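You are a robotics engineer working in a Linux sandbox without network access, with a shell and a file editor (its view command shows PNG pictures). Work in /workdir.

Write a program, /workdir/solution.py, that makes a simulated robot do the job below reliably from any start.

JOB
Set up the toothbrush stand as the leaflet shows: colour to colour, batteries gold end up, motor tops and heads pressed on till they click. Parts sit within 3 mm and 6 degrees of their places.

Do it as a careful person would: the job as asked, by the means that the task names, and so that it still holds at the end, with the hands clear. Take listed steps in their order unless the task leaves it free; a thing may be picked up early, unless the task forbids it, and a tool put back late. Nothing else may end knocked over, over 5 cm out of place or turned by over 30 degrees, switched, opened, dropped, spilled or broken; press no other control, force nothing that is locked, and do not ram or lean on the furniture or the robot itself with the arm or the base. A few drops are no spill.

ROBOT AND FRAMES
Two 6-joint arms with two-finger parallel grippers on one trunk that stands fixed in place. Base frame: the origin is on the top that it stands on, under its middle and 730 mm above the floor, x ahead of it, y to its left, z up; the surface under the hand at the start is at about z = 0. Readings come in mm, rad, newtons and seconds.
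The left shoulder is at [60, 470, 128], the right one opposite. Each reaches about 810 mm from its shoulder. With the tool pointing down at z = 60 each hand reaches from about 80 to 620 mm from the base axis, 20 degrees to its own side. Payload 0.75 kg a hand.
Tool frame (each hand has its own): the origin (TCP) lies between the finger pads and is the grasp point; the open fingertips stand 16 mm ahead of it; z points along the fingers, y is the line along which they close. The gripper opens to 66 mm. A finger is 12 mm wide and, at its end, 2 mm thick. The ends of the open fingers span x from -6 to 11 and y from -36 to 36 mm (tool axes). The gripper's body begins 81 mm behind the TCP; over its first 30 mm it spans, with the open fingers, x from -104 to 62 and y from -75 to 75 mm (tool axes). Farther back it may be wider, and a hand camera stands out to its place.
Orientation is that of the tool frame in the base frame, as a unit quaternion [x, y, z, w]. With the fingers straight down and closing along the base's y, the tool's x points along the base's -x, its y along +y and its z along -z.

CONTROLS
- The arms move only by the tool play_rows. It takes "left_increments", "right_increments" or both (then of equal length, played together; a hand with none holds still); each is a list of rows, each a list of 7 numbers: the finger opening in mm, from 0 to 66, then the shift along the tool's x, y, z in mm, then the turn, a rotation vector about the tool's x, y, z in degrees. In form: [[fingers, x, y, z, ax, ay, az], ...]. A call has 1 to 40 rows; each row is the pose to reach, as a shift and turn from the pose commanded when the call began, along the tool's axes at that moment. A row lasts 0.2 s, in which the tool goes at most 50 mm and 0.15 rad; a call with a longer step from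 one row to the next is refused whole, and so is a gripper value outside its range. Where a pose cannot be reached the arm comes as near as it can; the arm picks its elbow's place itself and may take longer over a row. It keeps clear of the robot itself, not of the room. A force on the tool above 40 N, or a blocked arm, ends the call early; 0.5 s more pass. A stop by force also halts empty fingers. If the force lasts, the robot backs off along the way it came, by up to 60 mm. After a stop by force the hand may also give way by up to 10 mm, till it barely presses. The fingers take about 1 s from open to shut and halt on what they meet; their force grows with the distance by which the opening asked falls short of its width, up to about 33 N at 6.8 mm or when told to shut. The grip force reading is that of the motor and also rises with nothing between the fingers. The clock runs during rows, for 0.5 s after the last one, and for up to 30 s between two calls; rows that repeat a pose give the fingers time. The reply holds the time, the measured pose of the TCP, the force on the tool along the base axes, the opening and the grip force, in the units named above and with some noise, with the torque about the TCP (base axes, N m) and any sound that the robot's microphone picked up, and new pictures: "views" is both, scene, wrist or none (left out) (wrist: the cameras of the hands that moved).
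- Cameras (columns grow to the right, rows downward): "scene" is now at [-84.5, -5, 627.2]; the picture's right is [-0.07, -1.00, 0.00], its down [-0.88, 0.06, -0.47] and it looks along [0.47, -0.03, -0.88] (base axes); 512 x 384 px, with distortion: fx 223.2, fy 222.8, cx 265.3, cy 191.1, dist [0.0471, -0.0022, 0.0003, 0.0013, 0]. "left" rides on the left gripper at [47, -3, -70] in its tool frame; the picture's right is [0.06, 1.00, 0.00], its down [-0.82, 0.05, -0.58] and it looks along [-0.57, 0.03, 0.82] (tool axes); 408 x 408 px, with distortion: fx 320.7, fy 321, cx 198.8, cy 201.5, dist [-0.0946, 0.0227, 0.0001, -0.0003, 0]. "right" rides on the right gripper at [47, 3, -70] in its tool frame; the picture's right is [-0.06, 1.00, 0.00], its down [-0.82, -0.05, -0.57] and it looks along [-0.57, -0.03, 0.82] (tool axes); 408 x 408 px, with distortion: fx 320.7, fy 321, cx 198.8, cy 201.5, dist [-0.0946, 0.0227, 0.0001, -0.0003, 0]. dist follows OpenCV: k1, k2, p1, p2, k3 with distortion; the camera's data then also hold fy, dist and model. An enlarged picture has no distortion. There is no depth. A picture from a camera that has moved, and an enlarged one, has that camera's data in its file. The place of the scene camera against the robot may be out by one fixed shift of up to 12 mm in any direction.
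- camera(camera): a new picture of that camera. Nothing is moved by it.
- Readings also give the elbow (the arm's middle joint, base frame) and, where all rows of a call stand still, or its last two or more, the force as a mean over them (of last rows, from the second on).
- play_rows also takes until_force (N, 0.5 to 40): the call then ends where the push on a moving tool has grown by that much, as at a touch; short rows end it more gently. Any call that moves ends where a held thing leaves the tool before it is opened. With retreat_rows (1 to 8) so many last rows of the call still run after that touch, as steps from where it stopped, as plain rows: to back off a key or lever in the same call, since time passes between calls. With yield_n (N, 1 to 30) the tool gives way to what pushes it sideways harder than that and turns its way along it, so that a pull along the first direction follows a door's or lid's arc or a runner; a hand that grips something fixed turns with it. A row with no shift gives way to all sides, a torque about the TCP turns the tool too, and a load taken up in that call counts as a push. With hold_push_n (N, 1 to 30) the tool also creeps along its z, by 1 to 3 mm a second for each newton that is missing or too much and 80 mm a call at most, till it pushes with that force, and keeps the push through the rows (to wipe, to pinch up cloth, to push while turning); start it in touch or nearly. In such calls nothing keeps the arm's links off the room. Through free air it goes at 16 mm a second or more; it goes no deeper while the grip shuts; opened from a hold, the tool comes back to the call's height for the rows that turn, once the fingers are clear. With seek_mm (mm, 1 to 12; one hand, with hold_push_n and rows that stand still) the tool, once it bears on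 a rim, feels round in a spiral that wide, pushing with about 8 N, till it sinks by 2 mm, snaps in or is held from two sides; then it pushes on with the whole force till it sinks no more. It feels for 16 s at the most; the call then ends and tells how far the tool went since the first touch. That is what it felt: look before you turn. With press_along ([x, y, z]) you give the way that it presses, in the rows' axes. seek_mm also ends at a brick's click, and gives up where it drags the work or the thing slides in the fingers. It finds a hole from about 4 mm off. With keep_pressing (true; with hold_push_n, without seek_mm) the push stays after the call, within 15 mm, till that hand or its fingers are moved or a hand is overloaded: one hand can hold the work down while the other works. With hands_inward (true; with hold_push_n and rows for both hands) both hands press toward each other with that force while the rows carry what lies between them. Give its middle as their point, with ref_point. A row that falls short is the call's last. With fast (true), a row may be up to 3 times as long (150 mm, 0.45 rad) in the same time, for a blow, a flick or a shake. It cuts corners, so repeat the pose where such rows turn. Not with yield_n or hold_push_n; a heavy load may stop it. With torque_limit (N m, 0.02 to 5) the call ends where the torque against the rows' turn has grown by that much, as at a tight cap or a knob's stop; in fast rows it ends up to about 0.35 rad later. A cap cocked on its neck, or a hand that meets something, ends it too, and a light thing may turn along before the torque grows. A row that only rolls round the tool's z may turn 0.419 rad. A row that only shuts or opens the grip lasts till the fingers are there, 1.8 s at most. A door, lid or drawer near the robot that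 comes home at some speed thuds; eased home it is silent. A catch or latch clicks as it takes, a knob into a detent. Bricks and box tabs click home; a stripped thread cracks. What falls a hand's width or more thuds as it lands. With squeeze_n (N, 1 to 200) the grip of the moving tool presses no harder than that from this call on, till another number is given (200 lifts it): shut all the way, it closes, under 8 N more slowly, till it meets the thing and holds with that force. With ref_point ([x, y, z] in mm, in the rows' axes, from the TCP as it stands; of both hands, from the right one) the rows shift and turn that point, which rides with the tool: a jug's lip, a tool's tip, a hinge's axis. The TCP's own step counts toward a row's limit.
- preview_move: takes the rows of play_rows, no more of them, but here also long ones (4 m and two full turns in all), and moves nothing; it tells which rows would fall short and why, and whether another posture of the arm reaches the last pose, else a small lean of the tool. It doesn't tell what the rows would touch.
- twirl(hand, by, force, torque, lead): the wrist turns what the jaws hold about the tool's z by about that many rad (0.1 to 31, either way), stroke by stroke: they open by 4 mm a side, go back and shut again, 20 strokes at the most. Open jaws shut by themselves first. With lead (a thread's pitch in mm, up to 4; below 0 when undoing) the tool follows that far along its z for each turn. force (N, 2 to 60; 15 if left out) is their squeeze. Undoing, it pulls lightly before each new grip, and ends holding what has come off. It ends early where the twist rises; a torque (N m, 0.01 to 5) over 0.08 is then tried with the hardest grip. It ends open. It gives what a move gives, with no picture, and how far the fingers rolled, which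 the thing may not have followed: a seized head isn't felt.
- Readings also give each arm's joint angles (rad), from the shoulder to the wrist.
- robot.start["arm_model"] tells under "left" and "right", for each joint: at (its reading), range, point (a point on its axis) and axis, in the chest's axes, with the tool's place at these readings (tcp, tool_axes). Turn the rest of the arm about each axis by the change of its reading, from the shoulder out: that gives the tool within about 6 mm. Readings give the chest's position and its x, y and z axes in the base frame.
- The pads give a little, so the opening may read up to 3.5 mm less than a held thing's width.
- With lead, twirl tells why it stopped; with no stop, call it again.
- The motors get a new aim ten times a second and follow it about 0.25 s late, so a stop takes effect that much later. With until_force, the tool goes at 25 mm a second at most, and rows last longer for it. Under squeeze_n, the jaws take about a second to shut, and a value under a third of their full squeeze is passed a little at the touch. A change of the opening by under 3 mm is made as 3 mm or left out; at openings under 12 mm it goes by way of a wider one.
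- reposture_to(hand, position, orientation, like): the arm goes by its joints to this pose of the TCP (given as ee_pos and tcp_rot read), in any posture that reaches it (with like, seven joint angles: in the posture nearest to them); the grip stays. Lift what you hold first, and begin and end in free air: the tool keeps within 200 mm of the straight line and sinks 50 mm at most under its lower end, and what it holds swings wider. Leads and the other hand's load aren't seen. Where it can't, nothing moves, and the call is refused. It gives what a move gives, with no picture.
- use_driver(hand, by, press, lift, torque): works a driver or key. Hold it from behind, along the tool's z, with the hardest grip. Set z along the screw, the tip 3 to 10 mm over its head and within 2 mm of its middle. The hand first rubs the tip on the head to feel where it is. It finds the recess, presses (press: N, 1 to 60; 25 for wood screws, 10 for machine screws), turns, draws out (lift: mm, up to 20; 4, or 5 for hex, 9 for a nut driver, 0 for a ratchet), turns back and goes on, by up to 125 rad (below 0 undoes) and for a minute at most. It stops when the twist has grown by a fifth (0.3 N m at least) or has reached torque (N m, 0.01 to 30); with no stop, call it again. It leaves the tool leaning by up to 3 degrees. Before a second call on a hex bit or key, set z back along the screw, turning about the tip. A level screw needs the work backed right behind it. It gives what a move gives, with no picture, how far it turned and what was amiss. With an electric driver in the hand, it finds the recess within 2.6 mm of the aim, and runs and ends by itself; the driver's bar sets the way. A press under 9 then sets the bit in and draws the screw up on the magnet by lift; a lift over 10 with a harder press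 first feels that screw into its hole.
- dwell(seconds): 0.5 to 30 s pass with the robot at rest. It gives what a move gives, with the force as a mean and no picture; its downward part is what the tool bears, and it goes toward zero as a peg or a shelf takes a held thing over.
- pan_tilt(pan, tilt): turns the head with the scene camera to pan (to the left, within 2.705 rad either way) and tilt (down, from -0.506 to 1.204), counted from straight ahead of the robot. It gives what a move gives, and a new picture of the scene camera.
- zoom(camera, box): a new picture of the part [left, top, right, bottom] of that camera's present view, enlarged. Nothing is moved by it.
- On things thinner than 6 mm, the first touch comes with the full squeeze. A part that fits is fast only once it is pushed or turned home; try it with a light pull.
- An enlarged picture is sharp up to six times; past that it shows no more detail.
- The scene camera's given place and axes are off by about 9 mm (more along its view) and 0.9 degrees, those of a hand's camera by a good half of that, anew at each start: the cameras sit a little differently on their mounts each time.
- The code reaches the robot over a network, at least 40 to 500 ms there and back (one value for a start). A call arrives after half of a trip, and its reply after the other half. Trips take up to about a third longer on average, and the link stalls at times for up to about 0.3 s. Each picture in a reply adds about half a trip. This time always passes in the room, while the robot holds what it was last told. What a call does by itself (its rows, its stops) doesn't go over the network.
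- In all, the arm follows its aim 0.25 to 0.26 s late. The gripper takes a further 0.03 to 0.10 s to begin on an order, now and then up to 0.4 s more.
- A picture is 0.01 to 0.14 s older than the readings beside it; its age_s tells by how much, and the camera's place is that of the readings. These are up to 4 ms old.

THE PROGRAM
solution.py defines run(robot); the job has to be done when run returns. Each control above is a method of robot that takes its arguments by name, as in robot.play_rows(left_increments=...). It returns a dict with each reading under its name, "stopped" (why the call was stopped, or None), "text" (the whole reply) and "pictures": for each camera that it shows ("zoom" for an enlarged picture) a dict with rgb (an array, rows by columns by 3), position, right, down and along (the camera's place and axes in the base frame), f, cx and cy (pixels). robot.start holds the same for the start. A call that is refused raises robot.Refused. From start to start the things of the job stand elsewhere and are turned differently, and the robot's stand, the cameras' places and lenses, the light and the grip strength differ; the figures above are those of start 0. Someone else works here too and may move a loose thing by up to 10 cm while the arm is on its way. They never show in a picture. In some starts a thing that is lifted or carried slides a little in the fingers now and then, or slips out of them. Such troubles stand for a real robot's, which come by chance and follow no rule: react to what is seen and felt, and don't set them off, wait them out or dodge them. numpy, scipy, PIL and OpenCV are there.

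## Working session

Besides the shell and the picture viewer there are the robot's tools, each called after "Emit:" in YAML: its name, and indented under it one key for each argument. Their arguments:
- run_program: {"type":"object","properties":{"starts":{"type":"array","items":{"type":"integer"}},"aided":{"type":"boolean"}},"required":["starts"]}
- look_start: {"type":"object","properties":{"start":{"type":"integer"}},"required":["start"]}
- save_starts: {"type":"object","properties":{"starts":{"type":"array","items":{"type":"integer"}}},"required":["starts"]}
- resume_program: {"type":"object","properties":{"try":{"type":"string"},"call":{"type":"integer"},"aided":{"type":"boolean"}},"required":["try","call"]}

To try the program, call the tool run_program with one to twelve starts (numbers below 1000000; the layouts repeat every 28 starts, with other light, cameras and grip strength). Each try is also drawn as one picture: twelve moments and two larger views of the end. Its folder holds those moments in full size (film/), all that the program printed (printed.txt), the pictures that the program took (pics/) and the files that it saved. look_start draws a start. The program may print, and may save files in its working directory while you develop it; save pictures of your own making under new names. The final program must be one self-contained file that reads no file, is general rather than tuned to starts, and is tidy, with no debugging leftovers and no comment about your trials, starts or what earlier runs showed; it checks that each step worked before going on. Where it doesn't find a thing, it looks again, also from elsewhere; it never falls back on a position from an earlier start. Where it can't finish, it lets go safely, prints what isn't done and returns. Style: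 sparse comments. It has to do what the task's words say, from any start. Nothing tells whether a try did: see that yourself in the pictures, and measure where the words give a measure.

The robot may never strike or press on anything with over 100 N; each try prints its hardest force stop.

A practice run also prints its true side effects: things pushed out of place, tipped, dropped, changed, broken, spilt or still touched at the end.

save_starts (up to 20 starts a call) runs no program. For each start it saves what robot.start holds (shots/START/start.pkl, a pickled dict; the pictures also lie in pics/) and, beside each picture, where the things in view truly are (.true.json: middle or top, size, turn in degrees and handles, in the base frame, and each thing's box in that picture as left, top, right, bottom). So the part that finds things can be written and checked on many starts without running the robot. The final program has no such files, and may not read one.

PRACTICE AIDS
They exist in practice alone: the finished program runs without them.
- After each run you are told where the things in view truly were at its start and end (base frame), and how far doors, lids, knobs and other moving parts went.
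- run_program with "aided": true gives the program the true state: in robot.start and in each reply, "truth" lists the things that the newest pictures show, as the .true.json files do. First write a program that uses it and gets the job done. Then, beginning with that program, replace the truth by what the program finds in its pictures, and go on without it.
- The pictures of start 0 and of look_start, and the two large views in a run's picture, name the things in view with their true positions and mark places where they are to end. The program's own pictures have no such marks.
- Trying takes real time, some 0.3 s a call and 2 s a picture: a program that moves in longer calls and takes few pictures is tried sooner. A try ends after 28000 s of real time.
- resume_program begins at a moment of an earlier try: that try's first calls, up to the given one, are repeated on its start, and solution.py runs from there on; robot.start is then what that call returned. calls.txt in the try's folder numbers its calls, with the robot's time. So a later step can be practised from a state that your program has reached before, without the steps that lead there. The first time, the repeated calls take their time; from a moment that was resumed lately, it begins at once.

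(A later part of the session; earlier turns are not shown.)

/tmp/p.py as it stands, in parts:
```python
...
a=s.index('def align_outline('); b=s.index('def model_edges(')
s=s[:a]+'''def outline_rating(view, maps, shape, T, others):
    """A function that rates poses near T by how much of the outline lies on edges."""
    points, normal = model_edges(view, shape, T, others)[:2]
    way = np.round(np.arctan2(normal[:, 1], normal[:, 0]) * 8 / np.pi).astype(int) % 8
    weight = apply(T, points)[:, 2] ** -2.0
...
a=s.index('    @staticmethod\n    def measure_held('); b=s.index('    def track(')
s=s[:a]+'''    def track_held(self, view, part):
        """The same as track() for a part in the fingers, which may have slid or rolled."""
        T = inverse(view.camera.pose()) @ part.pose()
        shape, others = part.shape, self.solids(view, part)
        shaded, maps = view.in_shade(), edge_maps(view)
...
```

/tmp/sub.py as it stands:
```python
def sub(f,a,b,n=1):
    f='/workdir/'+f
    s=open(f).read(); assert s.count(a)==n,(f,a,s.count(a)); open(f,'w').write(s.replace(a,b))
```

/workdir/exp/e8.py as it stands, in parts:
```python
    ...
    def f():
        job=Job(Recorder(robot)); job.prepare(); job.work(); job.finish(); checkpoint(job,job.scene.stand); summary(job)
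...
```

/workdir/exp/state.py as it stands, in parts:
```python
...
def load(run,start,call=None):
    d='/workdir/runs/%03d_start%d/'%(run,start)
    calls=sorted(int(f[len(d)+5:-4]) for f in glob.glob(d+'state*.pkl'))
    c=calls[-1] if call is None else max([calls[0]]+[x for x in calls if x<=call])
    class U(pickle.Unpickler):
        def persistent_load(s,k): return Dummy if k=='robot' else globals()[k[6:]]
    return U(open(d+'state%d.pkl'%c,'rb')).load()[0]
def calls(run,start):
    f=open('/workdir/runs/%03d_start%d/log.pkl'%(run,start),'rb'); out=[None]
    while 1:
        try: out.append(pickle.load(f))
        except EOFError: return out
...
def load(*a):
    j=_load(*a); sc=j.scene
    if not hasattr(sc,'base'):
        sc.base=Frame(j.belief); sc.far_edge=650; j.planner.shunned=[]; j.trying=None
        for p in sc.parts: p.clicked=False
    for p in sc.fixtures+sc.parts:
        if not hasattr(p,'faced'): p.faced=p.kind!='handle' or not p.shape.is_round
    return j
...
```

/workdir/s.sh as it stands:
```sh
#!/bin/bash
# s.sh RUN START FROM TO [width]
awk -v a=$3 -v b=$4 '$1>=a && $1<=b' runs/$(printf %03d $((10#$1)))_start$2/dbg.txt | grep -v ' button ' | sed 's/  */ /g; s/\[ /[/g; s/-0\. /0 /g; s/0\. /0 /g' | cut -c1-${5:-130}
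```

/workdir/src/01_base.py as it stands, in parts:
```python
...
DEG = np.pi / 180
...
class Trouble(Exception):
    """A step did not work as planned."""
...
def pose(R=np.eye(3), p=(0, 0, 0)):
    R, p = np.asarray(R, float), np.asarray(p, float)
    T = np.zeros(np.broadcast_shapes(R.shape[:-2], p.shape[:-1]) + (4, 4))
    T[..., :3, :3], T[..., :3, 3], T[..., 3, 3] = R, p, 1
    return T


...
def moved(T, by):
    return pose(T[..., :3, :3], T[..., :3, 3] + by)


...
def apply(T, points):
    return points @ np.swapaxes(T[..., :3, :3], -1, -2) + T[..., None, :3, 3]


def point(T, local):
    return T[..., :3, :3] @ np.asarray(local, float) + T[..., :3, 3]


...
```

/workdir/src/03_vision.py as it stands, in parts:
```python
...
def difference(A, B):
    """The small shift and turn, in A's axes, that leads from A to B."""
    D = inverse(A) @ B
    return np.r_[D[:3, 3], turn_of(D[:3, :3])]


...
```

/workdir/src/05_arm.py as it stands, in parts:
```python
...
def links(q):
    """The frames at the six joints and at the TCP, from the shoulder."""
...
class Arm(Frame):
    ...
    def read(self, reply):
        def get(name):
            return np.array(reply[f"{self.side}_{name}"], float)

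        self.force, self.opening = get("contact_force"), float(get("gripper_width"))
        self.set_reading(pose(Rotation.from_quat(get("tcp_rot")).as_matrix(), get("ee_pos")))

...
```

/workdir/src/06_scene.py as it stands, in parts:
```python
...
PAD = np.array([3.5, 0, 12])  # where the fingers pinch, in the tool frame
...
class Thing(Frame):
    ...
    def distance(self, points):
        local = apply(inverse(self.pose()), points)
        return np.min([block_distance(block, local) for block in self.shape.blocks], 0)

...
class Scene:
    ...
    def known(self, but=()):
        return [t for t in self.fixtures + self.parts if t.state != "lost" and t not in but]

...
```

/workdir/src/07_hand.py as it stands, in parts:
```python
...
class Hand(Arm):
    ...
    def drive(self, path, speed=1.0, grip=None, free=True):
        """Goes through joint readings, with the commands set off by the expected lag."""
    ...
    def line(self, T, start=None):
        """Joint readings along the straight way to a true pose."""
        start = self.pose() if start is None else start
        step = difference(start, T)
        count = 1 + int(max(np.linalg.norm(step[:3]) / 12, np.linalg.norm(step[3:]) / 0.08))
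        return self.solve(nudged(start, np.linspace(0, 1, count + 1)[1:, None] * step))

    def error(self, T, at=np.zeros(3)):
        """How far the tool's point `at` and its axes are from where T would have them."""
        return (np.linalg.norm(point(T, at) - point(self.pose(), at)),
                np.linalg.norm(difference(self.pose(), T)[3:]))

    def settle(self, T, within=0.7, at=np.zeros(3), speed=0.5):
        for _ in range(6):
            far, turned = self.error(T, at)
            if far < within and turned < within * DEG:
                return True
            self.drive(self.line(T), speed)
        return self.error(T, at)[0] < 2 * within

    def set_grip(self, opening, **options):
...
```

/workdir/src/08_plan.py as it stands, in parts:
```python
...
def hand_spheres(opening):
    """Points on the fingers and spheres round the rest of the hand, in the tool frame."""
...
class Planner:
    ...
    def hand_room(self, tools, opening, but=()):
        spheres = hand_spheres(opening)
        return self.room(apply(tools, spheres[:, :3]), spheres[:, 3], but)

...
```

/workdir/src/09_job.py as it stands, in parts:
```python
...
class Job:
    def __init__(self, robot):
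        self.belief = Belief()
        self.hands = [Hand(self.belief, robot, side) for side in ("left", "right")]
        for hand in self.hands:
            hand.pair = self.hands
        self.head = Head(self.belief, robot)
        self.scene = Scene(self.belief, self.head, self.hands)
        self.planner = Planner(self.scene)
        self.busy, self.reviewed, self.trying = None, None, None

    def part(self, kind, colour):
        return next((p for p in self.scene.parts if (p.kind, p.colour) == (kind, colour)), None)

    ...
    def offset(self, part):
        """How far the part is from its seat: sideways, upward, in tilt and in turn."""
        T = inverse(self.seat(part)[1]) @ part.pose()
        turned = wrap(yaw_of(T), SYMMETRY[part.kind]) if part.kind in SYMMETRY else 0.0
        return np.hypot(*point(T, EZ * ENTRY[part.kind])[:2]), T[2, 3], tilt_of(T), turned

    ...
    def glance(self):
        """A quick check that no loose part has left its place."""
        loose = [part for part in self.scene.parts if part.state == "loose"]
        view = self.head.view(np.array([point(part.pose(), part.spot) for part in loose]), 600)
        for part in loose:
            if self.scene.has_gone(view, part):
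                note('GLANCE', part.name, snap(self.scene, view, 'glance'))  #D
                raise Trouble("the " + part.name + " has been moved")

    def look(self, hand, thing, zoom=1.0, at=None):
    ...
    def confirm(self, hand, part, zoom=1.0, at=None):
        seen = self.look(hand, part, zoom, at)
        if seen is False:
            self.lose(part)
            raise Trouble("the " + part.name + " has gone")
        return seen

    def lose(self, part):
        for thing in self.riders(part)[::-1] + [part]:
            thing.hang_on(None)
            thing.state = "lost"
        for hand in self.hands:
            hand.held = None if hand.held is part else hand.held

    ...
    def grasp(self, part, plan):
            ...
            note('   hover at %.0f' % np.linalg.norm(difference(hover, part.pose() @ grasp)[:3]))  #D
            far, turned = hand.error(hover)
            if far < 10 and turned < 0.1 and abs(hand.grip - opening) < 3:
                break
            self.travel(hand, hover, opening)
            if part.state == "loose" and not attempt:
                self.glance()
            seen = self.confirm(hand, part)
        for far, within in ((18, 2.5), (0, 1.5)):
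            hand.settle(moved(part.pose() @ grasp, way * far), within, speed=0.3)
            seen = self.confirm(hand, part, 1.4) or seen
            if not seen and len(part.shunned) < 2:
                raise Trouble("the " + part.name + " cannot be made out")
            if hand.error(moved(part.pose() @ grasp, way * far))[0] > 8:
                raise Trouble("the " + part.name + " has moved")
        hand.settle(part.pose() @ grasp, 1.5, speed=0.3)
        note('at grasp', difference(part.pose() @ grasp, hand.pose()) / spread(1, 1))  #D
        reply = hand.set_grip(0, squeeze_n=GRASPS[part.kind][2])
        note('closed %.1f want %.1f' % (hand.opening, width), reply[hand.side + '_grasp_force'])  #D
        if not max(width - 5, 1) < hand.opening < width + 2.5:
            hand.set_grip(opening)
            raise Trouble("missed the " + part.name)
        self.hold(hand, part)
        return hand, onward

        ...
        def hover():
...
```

View /tmp/a.png

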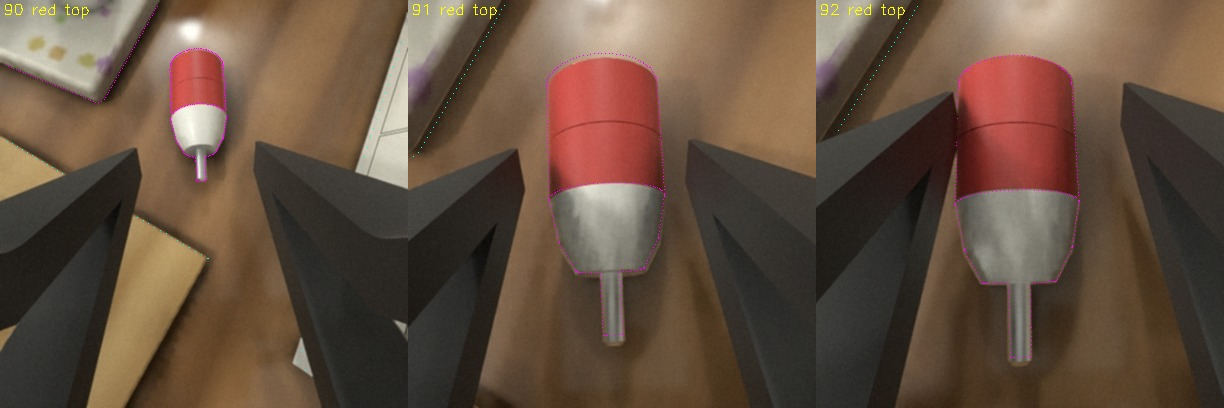

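```bash
cd /workdir && cat > /tmp/a.py <<'E'
exec(open('/workdir/exp/state.py').read())
np.set_printoptions(precision=1,suppress=True,linewidth=200)
def check(run,s,at,i,side,op):
    c=calls(run,s); j=load(run,s,at)
    h=j.hands[side]; h.read(c[i][2]); T=h.pose(); print(T.round(2), h.q/DEG)
    sp=hand_spheres(op); P=apply(T,sp[:,:3])
    for t in j.scene.known():
        d=t.distance(P)-sp[:,3]
        if d.min()<30: print(t.name,'%.1f'%d.min(),sp[d.argmin()],P[d.argmin()], point(t.pose(),t.shape.middle))
    print('lowest',(P[:,2]-sp[:,3]).min())
    F=[h.parent.pose()@F for F in links(h.q+h.offset())]
    print([f[:3,3] for f in F])
    print(c[i][2][h.side+'_moment'],c[i][2][h.side+'_contact_force'],c[i-5][2].get(h.side+'_moment'))
check(41,62,300,286,1,36)
check(32,45,470,458,1,14)
E
python3 /tmp/a.py; ./s.sh 41 62 290 345 130 | grep -E 'plan|TROU|LOST|goes|closed|==='
```

```text
[[ -0.3   0.9  -0.3 394.9]
 [  0.5   0.5   0.7 -17.7]
 [  0.8   0.   -0.6  25.1]
 [  0.    0.    0.    1. ]] [37.3 44.4 76.5 62.1 63.6 68.2]
stand 29.6 [  8.5 -19.8  16.    0. ] [369.2 -10.6  22. ] [278.5  77.1  23.5]
leaflet 5.8 [-20.  60. -90.  17.] [485.7 -65.9  64.2] [561.5 104.7 134.8]
board 14.2 [ -88.   -9. -108.   20.] [ 449.1 -146.3   20.6] [ 302.9 -181.6   10.9]
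red top 0.0 [ -1.4 -18.   16.    0. ] [373.5 -15.1  14.1] [393.5 -26.3  14. ]
lowest 0.5756642275643102
[array([  60. , -470.4,  129.2]), array([  60. , -470.4,  129.2]), array([ 260.7, -316. ,  300.8]), array([ 465.1, -160.1,  146.2]), array([ 465.1, -160.1,  146.2]), array([ 465.1, -160.1,  146.2]), array([394.9, -17.7,  25.1])]
[-4.17, -1.35, -0.85] [1.9, -5.2, 28.9] [-1.2, -0.38, -0.26]
[[  -0.5    0.8   -0.1  228.9]
 [   0.8    0.5    0.2 -154.3]
 [   0.2    0.    -1.    27.2]
 [   0.     0.     0.     1. ]] [ 55.6   9.7 121.5  14.3  48.2  99.5]
board 3.9 [-1.4  8.8 16.   0. ] [ 235.1 -147.5   11.4] [ 347.8 -227.9   11. ]
green top 3.0 [ 8.5 -7.  16.   0. ] [ 216.6 -147.7   13.6] [ 211.6 -129.1   13.7]
yellow head 15.7 [ -88.   -9. -108.   20.] [ 279.7 -253.8  110.9] [ 275.6 -255.3   41.5]
green head 15.2 [-26.   13.3 -58.    0. ] [ 260.6 -180.7   77.3] [ 275.2 -201.2   41.3]
blue head 3.3 [  1.8  34.4 -46.    0. ] [ 262.7 -144.2   72.5] [ 274.7 -147.    41.4]
lowest 11.245408110153809
[array([  61.5, -470.4,  133.4]), array([  61.5, -470.4,  133.4]), array([ 125.4, -381.3,  419. ]), array([ 253.1, -195.6,  221. ]), array([ 253.1, -195.6,  221. ]), array([ 253.1, -195.6,  221. ]), array([ 228.9, -154.3,   27.2])]
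[-0.04, -0.23, -0.03] [-4.8, -16.3, 35.4] [-0.09, -0.12, -0.11]
304 ===== blue top 362s
306 plan blue top cost 7.2 right tilt -40 at 21 room 4.4
309 plan blue top cost 7.2 right tilt -40 at 21 room 4.4
316 closed 25.0 want 26.0 32.0
318 goes to 0 [244.8 -2.8 93.5] left 4.8
333 ===== green top 396s
335 plan green top cost 7.5 right tilt -40 at 21 room 5.2
338 plan green top cost 7.3 right tilt -40 at 21 room 5.4
```

```bash
cd /workdir && cat > /tmp/a.py <<'E'
exec(open('/workdir/exp/state.py').read())
np.set_printoptions(precision=1,suppress=True,linewidth=200)
import re
# runs of >=4 consecutive play_rows with an empty hand and no picture between (settle loops that do not converge)
for run,ss in ((40,(46,47,57,59,60,61)),(41,range(62,68)),(32,(41,45,46,47,57,59)),(31,(33,39,40,41,43,44))):
  for s in ss:
    c=calls(run,s); seq=[]
    for i in range(1,len(c)):
        n,k,r=c[i]
        side='left' if 'left_increments' in k else 'right'
        if n=='play_rows' and r[side+'_grasp_force']<6 and len(k[side+'_increments'])<=3:
            seq.append((i,np.linalg.norm(r[side+'_contact_force']),np.array(r[side+'_ee_pos'])))
        else:
            if len(seq)>=4:
                f=[x[1] for x in seq]; mv=[np.linalg.norm(a[2]-b[2]) for a,b in zip(seq,seq[1:])]
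                if max(f)>14: print(run,s,seq[0][0],np.array(f).round(),np.array(mv))
            seq=[]
E
python3 /tmp/a.py
```

```text
40 60 411 [14. 11. 19.  9.  2.] [0.  3.6 4.2 1.8]
40 60 715 [10. 17.  5.  6.] [7.9 3.2 3.2]
40 61 299 [15. 14.  6.  5.] [3.5 2.8 2.1]
41 64 636 [ 3. 14.  5. 15. 18.] [3.8 4.  0.7 2.4]
41 65 193 [ 3. 17. 10. 12.  5.] [5.3 3.1 3.2 0.4]
41 65 671 [ 5. 14.  2.  5.  7.] [3.5 0.4 0.8 2.4]
32 41 345 [13. 12. 18. 16. 14. 17.] [0.1 0.1 0.1 0.1 0.2]
32 45 454 [20. 26. 29. 35. 39.] [0.5 0.5 0.5 0.4]
32 45 532 [15. 14. 17. 16. 16.] [0.1 0.5 0.3 0.2]
32 45 538 [23. 22. 22. 27. 27. 25.] [0.1 0.2 0.4 0.3 0.1]
32 47 397 [ 4. 15. 12. 14. 15.] [0.2 0.1 0.2 0.2]
32 47 403 [16. 16. 16. 15. 18. 15.] [0.6 0.1 0.  0.2 0.3]
32 47 468 [ 9. 13. 14. 15. 15.] [0.1 0.4 0.1 0.1]
32 57 701 [14. 15. 18.  5.  4.] [3.3 1.2 2.1 5.7]
32 59 189 [11. 12. 12. 14. 15.] [0.1 0.  0.1 0.1]
32 59 196 [18. 14. 11.  8.  6.] [1.5 3.2 2.8 0.4]
32 59 360 [12. 16. 18. 20. 23.] [0.2 0.3 0.4 0.2]
32 59 366 [25. 19. 22. 21. 23. 22.] [3.3 0.2 0.  0.1 1.6]
31 40 66 [ 1. 15.  9. 15.] [1.9 1.7 1.9]
31 41 359 [15. 17.  9. 18. 17.] [0.3 0.2 0.2 0.1]
31 41 630 [16.  6. 18.  6.] [4.  1.1 3.7]
31 44 676 [16.  8.  6. 12.] [0.5 4.4 3.7]
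```

```bash
cd /workdir && grep -n "settle(\|\.error(\|feel_down\|\.width\b" src/*.py && cat > /tmp/e.py <<'E'
exec(open('exp/sub.py').read())
sub('07_hand.py' if False else 'src/07_hand.py','''    def error(self, T, at=np.zeros(3)):
        """How far the tool's point `at` and its axes are from where T would have them."""
        return (np.linalg.norm(point(T, at) - point(self.pose(), at)),
                np.linalg.norm(difference(self.pose(), T)[3:]))

    def settle(self, T, within=0.7, at=np.zeros(3), speed=0.5):
        for _ in range(6):
            far, turned = self.error(T, at)
            if far < within and turned < within * DEG:
                return True
            self.drive(self.line(T), speed)
        return self.error(T, at)[0] < 2 * within
''','''    def error(self, T):
        """How far the tool is from the pose T, in mm and in rad."""
        return np.linalg.norm(difference(self.pose(), T).reshape(2, 3), axis=1)

    def settle(self, T, within):
        """Goes to a pose and corrects what is left, but does not push on against what stops it."""
        stalls = 0
        for _ in range(6):
            before, (far, turned) = self.pose(), self.error(T)
            if far < within and turned < within * DEG or stalls == 2:
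                return
            self.drive(self.line(T), 0.3)
            stalls += self.error(before)[0] < max(0.7, far / 4)
''')
sub('src/09_job.py','''        for far, within in ((18, 2.5), (0, 1.5)):
            hand.settle(moved(part.pose() @ grasp, way * far), within, speed=0.3)
            seen = self.confirm(hand, part, 1.4) or seen
            if not seen and len(part.shunned) < 2:
                raise Trouble("the " + part.name + " cannot be made out")
            if hand.error(moved(part.pose() @ grasp, way * far))[0] > 8:
                raise Trouble("the " + part.name + " has moved")
        hand.settle(part.pose() @ grasp, 1.5, speed=0.3)
''','''
        def target(far):
            T = part.pose() @ grasp
            if self.planner.hand_room(T, opening, [part]) < 2:  # keep the planned lean, which has room
                T = pose(hover[:3, :3], point(T, PAD) - hover[:3, :3] @ PAD)
            return moved(T, way * far)

        for far, within in ((18, 2.5), (0, 1.5)):
            hand.settle(target(far), within)
            seen = self.confirm(hand, part, 1.4) or seen
            if not seen and len(part.shunned) < 2:
                raise Trouble("the " + part.name + " cannot be made out")
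            if hand.error(target(far))[0] > 8:
                raise Trouble("the " + part.name + " has moved")
        hand.settle(target(0), 1.5)
''')
sub('src/09_job.py','''                raise Trouble("the " + part.name + " has been moved")
''','''                if part is self.suspect:
                    self.lose(part)
                self.suspect = part
                raise Trouble("the " + part.name + " has been moved")
''')
sub('src/09_job.py','self.busy, self.reviewed, self.trying = None, None, None','self.busy = self.reviewed = self.trying = self.suspect = None')
E
cat exp/sub.py; python3 /tmp/e.py; cat src/01_base.py
```

```text
src/06_scene.py:347:        def settle(rays, R):
src/06_scene.py:363:            poses = settle(rays, R)
src/07_hand.py:52:        self.grip = self.width = FULL_OPENING
src/07_hand.py:134:    def feel_down(self, depth):
src/07_hand.py:153:    def settle(self, T, within=0.7, at=np.zeros(3), speed=0.5):
src/07_hand.py:155:            far, turned = self.error(T, at)
src/07_hand.py:159:        return self.error(T, at)[0] < 2 * within
src/09_job.py:267:            far, turned = hand.error(hover)
src/09_job.py:275:            hand.settle(moved(part.pose() @ grasp, way * far), within, speed=0.3)
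src/09_job.py:279:            if hand.error(moved(part.pose() @ grasp, way * far))[0] > 8:
src/09_job.py:281:        hand.settle(part.pose() @ grasp, 1.5, speed=0.3)
src/09_job.py:300:        hand.held, hand.width = part, hand.opening
src/09_job.py:529:            if hand.held and hand.opening < min(hand.width / 2, 2):
src/09_job.py:673:                hand.feel_down(height)
def sub(f,a,b,n=1):
    f='/workdir/'+f
    s=open(f).read(); assert s.count(a)==n,(f,a,s.count(a)); open(f,'w').write(s.replace(a,b))
"""Sets up the toothbrush stand: beaker and tube, handles, batteries, motor tops, heads.

Every thing has a solid model whose outline is fitted to the pictures. One Kalman filter holds
the poses of the things together with the errors of the cameras and of the arms' readings.
Lengths are in mm and angles in rad.
"""
import contextlib
import copy
import functools
import itertools

import cv2
import numpy as np
from scipy.spatial import ConvexHull
from scipy.spatial.transform import Rotation

DEG = np.pi / 180
EX, EY, EZ = np.eye(3)


class Trouble(Exception):
    """A step did not work as planned."""


def unit(v):
    return v / np.maximum(np.linalg.norm(v, axis=-1, keepdims=True), 1e-12)


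def turn(vector):
    return Rotation.from_rotvec(np.array(vector, float)).as_matrix()


def turn_of(R):
    return Rotation.from_matrix(R).as_rotvec()


def pose(R=np.eye(3), p=(0, 0, 0)):
    R, p = np.asarray(R, float), np.asarray(p, float)
    T = np.zeros(np.broadcast_shapes(R.shape[:-2], p.shape[:-1]) + (4, 4))
    T[..., :3, :3], T[..., :3, 3], T[..., 3, 3] = R, p, 1
    return T


def flat(x, y, yaw=0.0, z=0.0):
    return pose(turn(EZ * yaw), (x, y, z))


def moved(T, by):
    return pose(T[..., :3, :3], T[..., :3, 3] + by)


def inverse(T):
    R = np.swapaxes(T[..., :3, :3], -1, -2)
    return pose(R, -(R @ T[..., :3, 3:])[..., 0])


def apply(T, points):
    return points @ np.swapaxes(T[..., :3, :3], -1, -2) + T[..., None, :3, 3]


def point(T, local):
    return T[..., :3, :3] @ np.asarray(local, float) + T[..., :3, 3]


def frame(z, x):
    """Rotation with the given z axis and with its x axis as near as may be to x."""
    z, x = np.broadcast_arrays(unit(np.asarray(z, float)), x)
    y = unit(np.cross(z, x + [1e-7, 2e-7, 3e-7]))
    return np.stack([np.cross(y, z), y, z], -1)


def adjoint(T):
    """Maps a small shift and turn in T's axes to a twist in the axes of T's parent."""
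    A = np.zeros((6, 6))
    A[:3, :3] = A[3:, 3:] = T[:3, :3]
    A[:3, 3:] = np.cross(T[:3, 3], T[:3, :3].T).T
    return A


def yaw_of(T):
    return np.arctan2(T[..., 1, 0], T[..., 0, 0])


def tilt_of(T):
    return np.arccos(np.clip(T[..., 2, 2], -1, 1))


def wrap(angle, period=2 * np.pi):
    return (angle + period / 2) % period - period / 2


def spread(shift, angle):
    """Standard deviations of a pose: three shifts in mm and three turns given in degrees."""
    return np.r_[np.broadcast_to(shift, 3), np.broadcast_to(angle, 3) * DEG]
```

```bash
cd /workdir && cat src/06_scene.py
```

```text
# The things on the table: finding them in a picture and following them.

CIRCLE = about(EZ, np.arange(360) * DEG)[..., 0]
PAD = np.array([3.5, 0, 12])  # where the fingers pinch, in the tool frame


def block_distance(block, points):
    kind, middle, size = block
    x, y, z = np.moveaxis(points - middle, -1, 0)
    if kind == "post":
        r0, r1, height = size
        gaps = [np.hypot(x, y) - r0 - (r1 - r0) * np.clip(z / height + 0.5, 0, 1),
                np.abs(z) - height / 2]
    elif kind == "box":
        gaps = [np.abs(x) - size[0], np.abs(y) - size[1], np.abs(z) - size[2]]
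    else:
        run, half, height = size
        gaps = [((np.abs(x) - run) * height + z * run) / np.hypot(height, run), np.abs(y) - half,
                z - height]
    gaps = np.array(gaps)
    return np.sqrt((np.maximum(gaps, 0) ** 2).sum(0)) + np.minimum(gaps.max(0), 0)


class Thing(Frame):
    """`key` is the colour by which it is sought, `spot` a place on it with that colour.

    The state is "lost", "loose", "held" or "set"; `girth` rows are (z, radius) along its axis.
    """

    def __init__(self, belief, kind, shape, key, spot, girth=(), colour=None):
        super().__init__(belief)
        self.kind, self.shape, self.key, self.spot = kind, shape, key, np.array(spot, float)
        self.girth = np.array(girth, float).reshape(-1, 2)
        self.colour = colour
        self.name = f"{colour} {kind}" if colour else kind
        self.state = "lost"
        self.faced, self.unseen = kind != "handle", np.ones(360, bool)
        self.turns, self.shunned, self.clicked = 0, [], False

    def forget_front(self):
        """Its front has to be seen anew; until then a handle has a round model."""
        self.faced, self.unseen = False, np.ones(360, bool)
        if self.kind == "handle":
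            self.shape = handle_shape(self.key)

    def slip(self):
        """How much it may have moved unnoticed, and about which of its points."""
        turning = 6 * (not self.shape.is_round)
        if not len(self.girth):
            return spread([4, 4, 0], [0, 0, 2]), np.eye(4)
        if self.state == "set":
            play = 0.3 if self.parent.state == "set" else 1.5
            return spread([play / 2, play / 2, 0.5], [play, play, turning]), np.eye(4)
        if self.state == "held":
            return spread([3, 0.7, 3], [2, 7, turning * 20 / self.girth[0, 1]]), self.pinch()
        return spread(4, [6, 6, turning]), pose(p=self.shape.middle)

    def pinch(self):
        """In a held part: the frame on its axis between the pads, with y from pad to pad."""
        return pose(frame(EZ, np.cross(self.local[1, :3], EZ)), EZ * point(inverse(self.local), PAD)[2])

    def distance(self, points):
        local = apply(inverse(self.pose()), points)
        return np.min([block_distance(block, local) for block in self.shape.blocks], 0)

    def beads(self):
        """Spheres along the axis that fill the thing: middles and radii."""
        z, radius = self.girth.T
        at = np.linspace(z[0] + radius[0], z[-1] - radius[-1], 8)
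        return at[:, None] * EZ, np.interp(at, z, radius)

    def rests(self, rng, count, upright):
        """Random rotations in which it may rest."""
        if not len(self.girth):
            return about(EZ, rng.uniform(-18, 18, count) * DEG)
        lean = rng.choice([90.0, 55.0, 180.0], count, p=[0.5, 0.43, 0.07]) * (not upright)
        lean[lean == 55] = rng.uniform(15, 120, (lean == 55).sum())
        heading, roll = rng.uniform(0, 2 * np.pi, (2, count))
        return about(EZ, heading) @ about(EY, lean * DEG) @ about(EZ, roll)


class Scene:
    def __init__(self, belief, head, arms):
        self.belief, self.head, self.arms = belief, head, arms
        self.base, self.top, self.far_edge = Frame(belief), None, np.inf
        self.stand = Thing(belief, "stand", stand_shape(), YELLOW, (SOCKET_X, ROW["yellow"], 36))
        self.boards = [Thing(belief, "board", board_shape(*size), BOARD, (0, 0, BOARD_Z))
                       for size in ((13, 20), (2.5, 22))]
        self.leaflet = Thing(belief, "leaflet", leaflet_shape(), WHITE, (12, 0, 36))
        self.fixtures = [self.stand, self.leaflet] + self.boards
        self.parts = [
            Thing(belief, "beaker", beaker_shape(), ORANGE, EZ * 40, [(0, 24), (75, 28)]),
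            Thing(belief, "tube", tube_shape(), TEAL, EZ * 60, [(0, 14), (45, 13), (110, 2)])]
        for kind, shape, z, girth in (("handle", handle_shape, 51, [(0, 13), (78, 13)]),
                                      ("top", top_shape, 15, [(0, 13), (33, 13), (47, 5), (59, 2)]),
                                      ("head", head_shape, 8, [(0, 6.5), (45, 4), (66, 6.5)])):
            self.parts += [Thing(belief, kind, shape(colour), colour, EZ * z, girth, name)
                           for name, colour in COLOURS.items()]
        cell = battery_shape()
        self.parts += [Thing(belief, "battery", cell, GOLD, EZ * 42, [(0, 7), (50, 7)])
                       for _ in COLOURS]

    def known(self, but=()):
        return [t for t in self.fixtures + self.parts if t.state != "lost" and t not in but]

    def find_table(self, view):
        """The outline of the table top, as far as the view shows it."""
        wood = AGREEMENT[:, [WOOD, BOARD]].max(1)[view.cell[::4, ::4]] > 0.2
        wood = cv2.morphologyEx(np.uint8(wood), cv2.MORPH_OPEN, np.ones((7, 7), np.uint8))
        _, blob, boxes, _ = cv2.connectedComponentsWithStats(wood)
        large = boxes[:, 4] > 0.1 * wood.sum()
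        camera = view.camera.pose()
        rays = view.rays(np.argwhere(large[blob] & (blob > 0))[::7, ::-1] * 4) @ camera[:3, :3].T
        rays = rays[rays[:, 2] < -0.2]
        hull = ConvexHull((camera[:3, 3] - rays * camera[2, 3] / rays[:, 2:])[:, :2])
        self.top, self.far_edge = hull.equations, max(hull.max_bound[0] - 25, 620)

    def on_table(self, points, margin=0):
        return (points[..., :2] @ self.top[:, :2].T + self.top[:, 2]).max(-1) < -margin

    def ground(self, points, margin=0, slope=1e9):
        """The height of the flat top under each point."""
        z = np.zeros(points.shape[:-1])
        for thing in self.boards + [self.stand]:
            if thing.state != "lost":
                _, _, size = thing.shape.blocks[0]
                local = apply(inverse(thing.pose()), points)
                inside = (size[:2] + margin - np.abs(local[..., :2])).min(-1)
                z = np.maximum(z, np.minimum(inside * slope, 2 * size[2]))
        return z

    def solids(self, view, but):
        """All else that may stand in the view, with its pose in the camera."""
        to_camera = inverse(view.camera.pose())
        solids = [(t.shape, to_camera @ t.pose()) for t in self.known([but])]
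        return solids + [solid for arm in self.arms for solid in arm.solids(view.camera)]

    def take_in(self, view, thing, fit, others):
        shape, (T, (H, y), _) = thing.shape, fit
        far = np.linalg.norm(point(T, shape.middle))
        ray = pose(frame(inverse(T)[:3, 3] - shape.middle, EX), shape.middle)
        slack = adjoint(ray) * spread(0.1 + far * np.array([4e-4, 4e-4, 0.3 / shape.radius]),
                                      0.1 + 10 / shape.radius)
        if thing in self.parts and not shape.is_round:
            tip = apply(T, shape.corners[shape.corners[:, 2] > 1.6 * shape.middle[2]])
            telling = {"tube": True, "head": abs(unit(inverse(T)[:2, 3])[0]) < 0.85}.get(thing.kind)
            clear = telling and in_sight(view, tip, others).mean() > 0.85 \
                and (far > 135 or not isinstance(thing.parent, Thing))
            slack = np.c_[slack, spread(0, [0, 0, 0.5 + far / 300 if clear else 40])]
        self.belief.fuse(view.camera, thing, T, H, y, np.eye(len(y)) + H @ slack @ slack.T @ H.T)
        if thing in self.parts and thing.state == "loose" and thing.parent is None:
            self.keep_above_ground(thing, ray)
        if thing.kind == "handle" or thing.kind == "head" and thing.state != "held":
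            self.read_front(view, thing, others)

    def keep_above_ground(self, part, ray):
        """Lifts a part that seems sunk into its ground, mostly along the line of sight `ray`."""
        for _ in range(2):
            T = part.pose()
            points = apply(T, part.shape.corners)
            gaps = points[:, 2] - self.ground(points, -5, 1)
            if gaps.min() > -0.7:
                return
            part.loosen(spread([0, 0, -gaps.min()], 0), ray)
            H = np.r_[T[2, :3], np.cross(part.shape.corners[gaps.argmin()], T[2, :3])][None]
            self.belief.fuse(self.base, part, T, H, -gaps.min(keepdims=True), np.eye(1) * 0.7 ** 2)

    def see_fingers(self, view, arm):
        """Fits the empty fingers, which tells how the camera sits on the hand. True if seen."""
        T, shape = inverse(arm.camera.local), fingers_shape(round(arm.opening, 1))
        prior = self.belief.doubt(arm.camera, arm)
        start = align(view, shape, T, prior)
        fit = fit_edges(view, shape, T, prior, start, [], 8)
        if not fit or fit[2] < 0.75:
            return False
        H, y = fit[1]
        slack = H * spread([0.3, 0.1, 0.3], 0.2)
        self.belief.fuse(arm.camera, arm, fit[0], H, y, np.eye(6) + slack @ slack.T)
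        return True

    def measure(self, view, thing, T, prior, others):
        """A fit of the thing near T that the picture bears out, or None."""
        shape, start = thing.shape, T
        mask, _ = visible_skin(view, shape, T, others)
        J = view.slopes(T, shape.skin[0][mask][::10]).reshape(-1, 6)
        blur = np.sqrt(2 * np.mean((J @ prior * J).sum(1))) if len(J) else 0
        if blur > 3:
            start = align(view, shape, T, prior, mask)
        fit = fit_edges(view, shape, T, prior, start, others, int(np.clip(2 * blur, 3, 6)))
        return fit if borne_out(view, shape, fit, others) else None

    def track_held(self, view, part):
        """The same as track() for a part in the fingers, which may have slid or rolled."""
        T = inverse(view.camera.pose()) @ part.pose()
        shape, others = part.shape, self.solids(view, part)
        shaded, maps = view.in_shade(), edge_maps(view)
        prior, (slip, about) = self.belief.doubt(view.camera, part), part.slip()

        def widened(sigma):
            return prior + (adjoint(about) * sigma) @ (adjoint(about) * sigma).T

        def rating(at):
            return outline_rating(view, maps, shape, at, others)

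        def best_fit(starts, allowed):
            fits = [fit_edges(shaded, shape, T, allowed, start, others, 3) for start in starts]
            return max(((rating(fit[0])(fit[0]), fit) for fit in fits if borne_out(shaded, shape, fit, others)),
                       key=lambda pair: pair[0], default=(0, None))

        step = np.r_[slip[:5], slip[5] / 6]
        rolls = T @ flat(0, 0, step[5] * np.arange(-11, 12, 2.0)[:, None]) if step[5] else [T]
        starts = sorted((best_pose(at, widened(step), rating(at), 480) for at in rolls), key=lambda pair: -pair[1])
        merit, fit = best_fit([T, best_pose(T, prior, rating(T), 480)[0]], prior)
        merit *= bool(fit) and surprise(fit, T, prior) < 25
        wide_merit, wide = best_fit([start for start, _ in starts[:3]], widened(slip))
        if DEBUG: print('held %.2f/%.2f'%(merit,wide_merit),wide and (difference(T,wide[0])/spread(1,1)).round(),wide and '%.2f %d'%(wide[2],surprise(wide,T,prior)))  #D
        if wide and wide[2] > 0.65 and wide_merit > merit + 0.035:
            merit, fit = wide_merit, wide
            if surprise(wide, T, prior) > 12:
                part.loosen(slip * max(1, np.sqrt(surprise(wide, T, widened(slip)))), about)
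        if merit:
            self.take_in(view, part, fit, others)
            return True
        return False if self.has_gone(view, part) else None

    def track(self, view, thing, keen=False):
        """True if seen, False if it should be seen and is not there, None if the view can't tell.

        Where the expected pose fits badly (if keen: less than well), a slip is allowed for.
        """
        if thing.state == "held":
            return self.track_held(view, thing) if view.camera.parent is thing.parent else None
        T = inverse(view.camera.pose()) @ thing.pose()
        shape, others = thing.shape, self.solids(view, thing)
        mask, area = visible_skin(view, shape, T, others)
        share = mask.sum() / max((area > 0).sum(), 1)
        if area[mask].sum() < 150 or share < (0.25 if thing in self.parts else 0.03):
            return None
        prior = self.belief.doubt(view.camera, thing)
        fit = self.measure(view, thing, T, prior, others)
        if fit and surprise(fit, T, prior) > 25:
            fit = None
        if share > 0.35 and (fit is None or keen and fit[2] < 0.85):
            slip, about = thing.slip()
            A = adjoint(about) * slip
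            wide = self.measure(view, thing, T, prior + A @ A.T, others)
            if wide and wide[2] > max(0.65, fit[2] + 0.1 if fit else 0):
                excess = surprise(wide, T, prior + A @ A.T)
                if excess < 12:
                    fit = wide
                    if surprise(wide, T, prior) > 12:
                        thing.loosen(slip * max(1, np.sqrt(excess)), about)
        if fit:
            self.take_in(view, thing, fit, others)
            return True
        return False if self.has_gone(view, thing) else None

    def has_gone(self, view, thing):
        """Whether the view shows the bare background where the thing should be."""
        shape, T = thing.shape, inverse(view.camera.pose()) @ thing.pose()
        mask, _ = visible_skin(view, shape, T, self.solids(view, thing))
        key = BLACK if thing.key == GOLD else thing.key
        keyed = (shape.skin[2] == key) & not_glancing(shape, T, 0.2)
        mask &= keyed
        agree = AGREEMENT[view.cells_at(view.project(apply(T, shape.skin[0][mask])))]
        bare = agree[:, [WOOD, BOARD] + [WHITE] * (thing.key != GOLD)].max(1) > 0.3
        return mask.sum() > max(10, 0.4 * keyed.sum()) and bare.mean() > 0.6 \
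            and (agree[:, key] > 0).mean() < 0.25

    def observe(self, view, target=None):
        """Follows the things in the view, the surest first. Returns the outcome for each."""
        eye = view.camera.pose()[:3, 3]

        def rank(thing):
            far = np.linalg.norm(point(thing.pose(), thing.shape.middle) - eye)
            return thing is not self.stand, thing.kind == "battery", far / thing.shape.radius

        things = sorted(self.known([self.leaflet] + self.boards), key=rank)
        return {thing: self.track(view, thing, thing is target) for thing in things}

    def read_front(self, view, part, others):
        """Measures where round a part its button or its bristles are, or notes where they are not."""
        T = inverse(view.camera.pose()) @ part.pose()
        eye = inverse(T)[:3, 3] - EZ * BUTTON_Z
        size = view.f / np.linalg.norm(eye) * np.hypot(*unit(eye)[:2])
< truncated lines 286-294 >
...range(360) - best, 360),
                                        weights=np.maximum(score - 0.85 * score[best], 0))
        sigma = (2.7 + 0.7 / size - 2 * unit(eye[:2]) @ CIRCLE[best, :2]) / score[best] * DEG
        sigma *= 0.7 if part.kind == "head" else 0.9
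        measured = T @ flat(0, 0, angle * DEG)
        if part.shape.is_round:
            part.local = part.local @ inverse(T) @ measured
            part.loosen(spread(0, [0, 0, 20]))
            part.shape = handle_shape(part.key, True)
        elif (angle * DEG / 2.5) ** 2 > sigma ** 2 + self.belief.doubt(view.camera, part)[5, 5]:
            if part.faced and score[best] < 0.55:
                return
            part.loosen(spread(0, [0, 0, angle]))
        part.faced = True
        if part.parent and (sigma < 2.5 * DEG or abs(angle) > 8): note('   button', part.name, 'yaw %.1f (%.1f) sigma %.1f score %.2f off %d' % (yaw_of(view.camera.pose() @ measured) / DEG - 90, angle, sigma / DEG, score[best], wrap(best - np.arctan2(eye[1], eye[0]) / DEG, 360)))  #D
        self.belief.fuse(view.camera, part, measured, np.eye(6)[5:] / sigma, np.zeros(1), np.eye(1))

    def unexplained(self, view):
        """The view's cells, changed so that what known things account for counts for no other."""
        camera, (width, height) = view.camera.pose(), view.size
        rays = view.rays(np.mgrid[:width:4, :height:4].T + 1.5) @ camera[:3, :3].T
        top = self.on_table(camera[:3, 3] - rays * camera[2, 3] / np.minimum(rays[..., 2:], -0.01), 8)
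        cell = np.where(top.repeat(4, 0).repeat(4, 1)[:height, :width], view.cell, BLANK)
        fixed = [thing.shape for thing in self.fixtures]
        for shape, T in self.solids(view, None):
            for low, high, colours in zip(shape.low, shape.high, shape.colour):
                seen = apply(T, np.vstack([low, high]))
                if seen[:, 2].min() < 10 or shape in fixed[2:]:
                    continue
                hull = cv2.convexHull(np.int32(view.project(seen).clip(-9999, 9999).round()))
                corner, end = (v[0].clip(0, view.size) for v in (hull.min(0), hull.max(0)))
                if (end <= corner).any():
                    continue
                mask = np.zeros((end - corner)[::-1], np.uint8)
                cv2.fillConvexPoly(mask, hull - np.int32(corner), 1)
                at = tuple((np.argwhere(mask) + corner[::-1]).T)
                own = view.cell[at]
                hidden = (AGREEMENT[own, colours[0]] > -0.5) & (cell[at] != BLANK)
                if shape not in fixed or colours[0] not in (WHITE, OTHER):
                    cell[at] = np.where(hidden, BLANK, cell[at])
                else:
                    cell[at] = np.where(hidden, own + BLANK + 1, cell[at])
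        return cell

    def guesses(self, view, thing, cell, upright):
        """Likely poses in the base frame, bred from pixels of the thing's key colour."""
        rng, camera = np.random.default_rng(0), view.camera.pose()
        eye, is_part = camera[:3, 3], thing in self.parts
        step = max(2, int(view.f / max(eye[2] * 1.2, 60) * (0.4 * thing.girth[0, 1] if is_part else 12)))
        keyed = cv2.blur(AGREEMENT[:, thing.key][cell], (step, step))[::step, ::step]
        rays = view.rays(np.argwhere(keyed > 0.25)[:, ::-1] * step) @ camera[:3, :3].T
        rays = rays[rays[:, 2] < -0.15]

        def settle(rays, R):
            height = -(R[:, 2] @ (thing.shape.corners[::4] - thing.spot).T).min(1)
            z = height
            for _ in range(1 + is_part):
                poses = pose(R, eye + rays * ((z - eye[2]) / rays[:, 2])[:, None] - R @ thing.spot)
                z = height + self.ground(point(poses, thing.shape.middle))
            return poses

        if self.leaflet.state != "lost":
            rays = rays[self.leaflet.distance(eye + rays * (thing.spot[2] + 15 - eye[2]) / rays[:, 2:]) > 0]
        if not len(rays):
            return []
        few = is_part and upright
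        count = int(np.clip(50 * len(rays), 2000, 12000)) // (1 + 2 * few)
        rays, R = rays[rng.integers(len(rays), size=count)], thing.rests(rng, count, upright)
        for width in (0.6, 0.35, 0.2, 0):
            poses = settle(rays, R)
            scores = np.concatenate([skin_scores(view, thing.shape, some, slice(None, None, 6), cell)
                                     for some in np.array_split(inverse(camera) @ poses, 8)])
            scores[~self.is_possible(thing, poses, 8)] = -np.inf
            order, families, places = np.argsort(-scores), [], []
            while len(order) and len(families) < (9 if width else 6) - 3 * few and scores[order[0]] > 0:
                apart = np.linalg.norm(point(poses[order] - poses[order[0]], thing.spot), axis=1)
                alike = (apart < thing.shape.radius * 0.6) & (R[order, :, 2] @ R[order[0], :, 2] > 0.93)
                families.append(np.resize(order[alike][:3], 120))
                places.append(point(poses[order[0]], thing.spot))
                crowded = (np.linalg.norm(places - places[-1], axis=1) < thing.shape.radius).sum() > 3
                order = order[~(alike | crowded & (apart < thing.shape.radius))]
            if not families or not width:
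                return [poses[family[0]] for family in families]
            parents = np.concatenate(families)
            noise = rng.normal(size=(len(parents), 6)) * width
            noise[np.arange(len(parents)) % 120 < 3] = 0
            rays = unit(rays[parents] + noise[:, :3] * 2 * step / view.f)
            R = about(EZ, noise[:, 3] * (0.3 if is_part else 0.1)) @ R[parents] \
                @ about(EZ, noise[:, 4] * is_part)

    def is_possible(self, thing, poses, slack):
        """Whether the poses are on the table and keep out of the other things."""
        spots = point(poses, thing.spot)
        possible = self.on_table(spots, 0 if thing in self.parts else 60)
        if thing in self.boards and self.stand.state != "lost":
            side = 1 if thing is self.boards[0] else -1
            possible &= (spots[:, 1] - self.stand.pose()[1, 3]) * side > BOARD_HALF
        if len(thing.girth):
            beads, radii = thing.beads()
            beads, radii = apply(poses, beads[::3]), radii[::3]
            for other in self.fixtures[:2] if len(poses) > 1 else self.known([thing] + self.boards):
                if other.state != "lost":
                    possible &= (other.distance(beads) > radii - slack).all(1)
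        return possible

    def gap_below(self, thing, T):
        """How far the thing floats over all that could bear it; below 0, how far it is sunk."""
        points = apply(T, np.vstack([thing.shape.corners[::4], thing.shape.skin[0][::6]]))
        floats = min([(points[:, 2] - self.ground(points, 2)).min()]
                     + [other.distance(points).min() + 3 for other in self.known([thing] + self.boards)])
        return max(floats, 0) + min((points[:, 2] - self.ground(points, -3, 1)).min(), 0)

    def rest_at(self, thing, T, free):
        """Starts the thing afresh, resting about at T; `free` widens what the table leaves open."""
        middle, upright = point(T, thing.shape.middle), tilt_of(T) < 0.1
        roll, span = 0 if thing.shape.is_round else 20, 20 if upright else thing.shape.radius
        at_edge = self.ground(middle[None], span)[0] != self.ground(middle[None], -span)[0]
        if thing is self.leaflet:
            sigma = spread([15, 15, 2], [0.5, 1.5, 6])
        elif thing in self.fixtures:
            sigma = spread([15, 15, 0.3], [0.1, 0.1, 6])
        elif upright:
            sigma = spread([7, 7, 0.5 + 4 * at_edge], [0.7, 0.7, roll])
        else:
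            level = abs(T[2, 2]) < 0.03 and not at_edge
            sigma = spread([7, 7, 2 if level else 5], [1 + roll, 5 if level else 12, 12])
        thing.put(None, T)
        thing.loosen(sigma * [free, free, 1, 1, 1, np.sqrt(free)],
                     inverse(T) @ pose(frame(EZ, EX if upright else T[:3, 2]), middle))

    def search(self, view, thing):
        """Looks for a lost thing in the view. True if found."""
        if thing.kind == "handle":
            thing.forget_front()
        cell, others = self.unexplained(view), self.solids(view, thing)
        camera, shape = view.camera.pose(), thing.shape

        def judge(guess):
            for again in (True, False):
                self.rest_at(thing, guess, 1)
                prior, T = self.belief.doubt(view.camera, thing), inverse(camera) @ guess
                start = align(view, shape, T, prior, slice(None, None, 2), cell, 100)
                fit = fit_edges(view, shape, T, prior, start, others, 5 if thing in self.parts else 16)
                if fit is None:
                    return 0, guess, fit
                fitted = camera @ fit[0]
                gap = self.gap_below(thing, fitted) if thing in self.parts else 0
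                if not (again and abs(gap) > 2.5 and fit[2] > 0.5):
                    break
                ray = point(fitted, shape.middle) - camera[:3, 3]
                guess = moved(fitted, ray * gap / max(-ray[2], 1))
            agreement, area = skin_agreement(view, shape, fit[0], others)
            score = skin_scores(view, shape, fit[0][None], cell=cell)[0]
            if DEBUG: print('   ',thing.name,point(camera@fit[0],shape.middle).round(),'tilt %d/%d found %.2f agree %.2f score %d area %d gap %.1f'%(tilt_of(guess)/DEG,tilt_of(camera@fit[0])/DEG,fit[2],agreement,score,area,gap),again)  #D
            good = fit[2] > 0.5 and agreement > 0.9 - fit[2] and abs(gap) < 5 + camera[2, 3] / 50 \
                and score > max(100, area * (0.12 if thing in self.fixtures[1:] else 0.3)) \
                and self.is_possible(thing, fitted[None], 7)[0]
            return good * score * fit[2] ** 2 * (1.2 if tilt_of(guess) < 0.1 else 1), guess, fit

        def best_of(guesses):
            return max(map(judge, guesses), key=lambda verdict: verdict[0], default=(0, None, None))

        guesses = self.guesses(view, thing, cell, True)
        if thing in self.parts:
            guesses += self.guesses(view, thing, cell, False)
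        merit, guess, fit = best_of(guesses)
        if merit and thing.kind == "head":
            merit, guess, fit = best_of(guess @ flat(0, 0, AROUND[::4, None]))
        if merit:
            self.rest_at(thing, guess, 20)
            thing.state = "loose"
            self.take_in(view, thing, fit, others)
        return merit > 0

    def try_at(self, view, part, T, leaning=False):
        """Sees whether a lost part stands at T, or leans with its foot near T, turned any way."""
        if part.kind == "handle":
            part.forget_front()
        shape, others, camera = part.shape, self.solids(view, part), view.camera.pose()
        sigma = spread([0.7, 0.7, 2], [1.5, 1.5, 20 * (not shape.is_round)])
        starts = T @ flat(0, 0, AROUND[::len(AROUND) if shape.is_round else 3, None])
        if leaning:
            sigma, cell = sigma * [3, 3, 1, 3, 3, 1], self.unexplained(view)
            prior = np.diag(spread([2, 2, 4], [20, 20, 0]) ** 2)
            starts = [camera @ align(view, shape, start, prior, cell=cell, count=600)
                      for start in inverse(camera) @ starts]

        def judge(start):
            part.put(None, start, sigma)
            prior = self.belief.doubt(view.camera, part)
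            fit = self.measure(view, part, inverse(camera) @ start, prior, others)
            good = fit and fit[2] > 0.65 and skin_agreement(view, shape, fit[0], others)[0] > 0.3
            return fit[2] if good else 0, start, fit

        merit, start, fit = max(map(judge, starts), key=lambda verdict: verdict[0])
        if not merit:
            return False
        part.put(None, start @ flat(0, 0, yaw_of(inverse(start) @ camera @ fit[0])), sigma)
        prior, expected = self.belief.doubt(view.camera, part), inverse(camera) @ part.pose()
        part.state = "loose"
        self.take_in(view, part, fit_edges(view, shape, expected, prior, fit[0], others, 3) or fit, others)
        return True

    def search_again(self, view, thing, at=None):
        """Looks for the thing at a pose or anywhere; if it is not found, all stays as it was."""
        before = dict(vars(thing)), self.belief.P.copy()
        thing.state = "lost"
        if self.search(view, thing) if at is None else self.try_at(view, thing, at):
            return True
        vars(thing).update(before[0])
        self.belief.P = before[1]
        return False


def button_scores(view, handle, T, others):
    """For each direction round a handle: how much its white button seems to be there."""
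    rows = np.array([-3, -1.5, 0, 1.5, 3, -13])
    seen = apply(T, CIRCLE * 13.5 + EZ * (BUTTON_Z + rows[:, None, None]))
    facing = unit(inverse(T)[:3, 3] - EZ * BUTTON_Z - CIRCLE * 13.5)
    clear = in_sight(view, seen, others) & ((facing * CIRCLE).sum(1) > 0.1) \
        & ((unit(facing * [1, 1, 0]) * CIRCLE).sum(1) > 0.3)
    clear &= first_hits(unit(seen[2]), [(handle.shape, T)])[2] != WHITE
    agree = AGREEMENT[view.cells_at(view.project(seen))]
    white = (agree[..., WHITE] - agree[..., handle.key]) / 2
    white = (white[:-1] - (white[-1] * clear[-1] + 0.5).clip(0)) * clear[:-1]
    apart = np.abs(wrap(np.arange(360)[:, None] - np.arange(360), 360))
    inside = apart < 20 * np.sqrt(1 - (rows[:-1, None, None] / 6) ** 2)
    return np.einsum("rab,rb->a", inside, white) / inside[:, 0].sum()


def tuft_scores(view, head, T, others):
    """For each direction round a head: how much its coloured middle tufts seem to be there."""
    face = np.array([sideways(9.9, BRUSH_Z, radius) for radius in (1.2, 2.2, 3, 4.6, 5.4)])
    seen = apply(T @ flat(0, 0, np.arange(360)[:, None] * DEG), face.reshape(-1, 3))
    rgb = cv2.remap(view.rgb, np.float32(view.project(seen)), None, cv2.INTER_LINEAR) + 0.1
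    tints = 2 * np.log(rgb[..., :2] / rgb[..., 1:])
    tints -= np.median(tints[:, 3 * SIDES:], 1, keepdims=True)
    way = TINT[head.key, :2] - TINT[WHITE, :2]
    tinge = np.clip((tints @ way - np.abs(tints @ [way[1], -way[0]])) / (0.7 * way @ way), 0, 1)
    score = tinge[:, :3 * SIDES].mean(1) - tinge[:, 3 * SIDES:].mean(1)
    facing = CIRCLE @ unit(inverse(T)[:3, 3] - EZ * BRUSH_Z)
    clear = in_sight(view, seen[:, 3 * SIDES::8], others).all(1) & (facing > 0.2)
    return clear * (score - 0.5 * (score < 0.1) * (facing > 0.35))


def borne_out(view, shape, fit, others):
    """Whether the picture has enough of the edges and colours that a fit calls for."""
    return fit and fit[2] > 0.5 and skin_agreement(view, shape, fit[0], others)[0] > min(0.1, 1.4 - 2 * fit[2])


def surprise(fit, expected, prior):
    """The squared distance of a fit from the expected pose, in standard deviations."""
    T, (H, y), _ = fit
    miss = y - H @ difference(T, expected)
    return miss @ np.linalg.solve(H @ (prior + np.diag(spread(0.3, 0.5) ** 2)) @ H.T + np.eye(6), miss)
```

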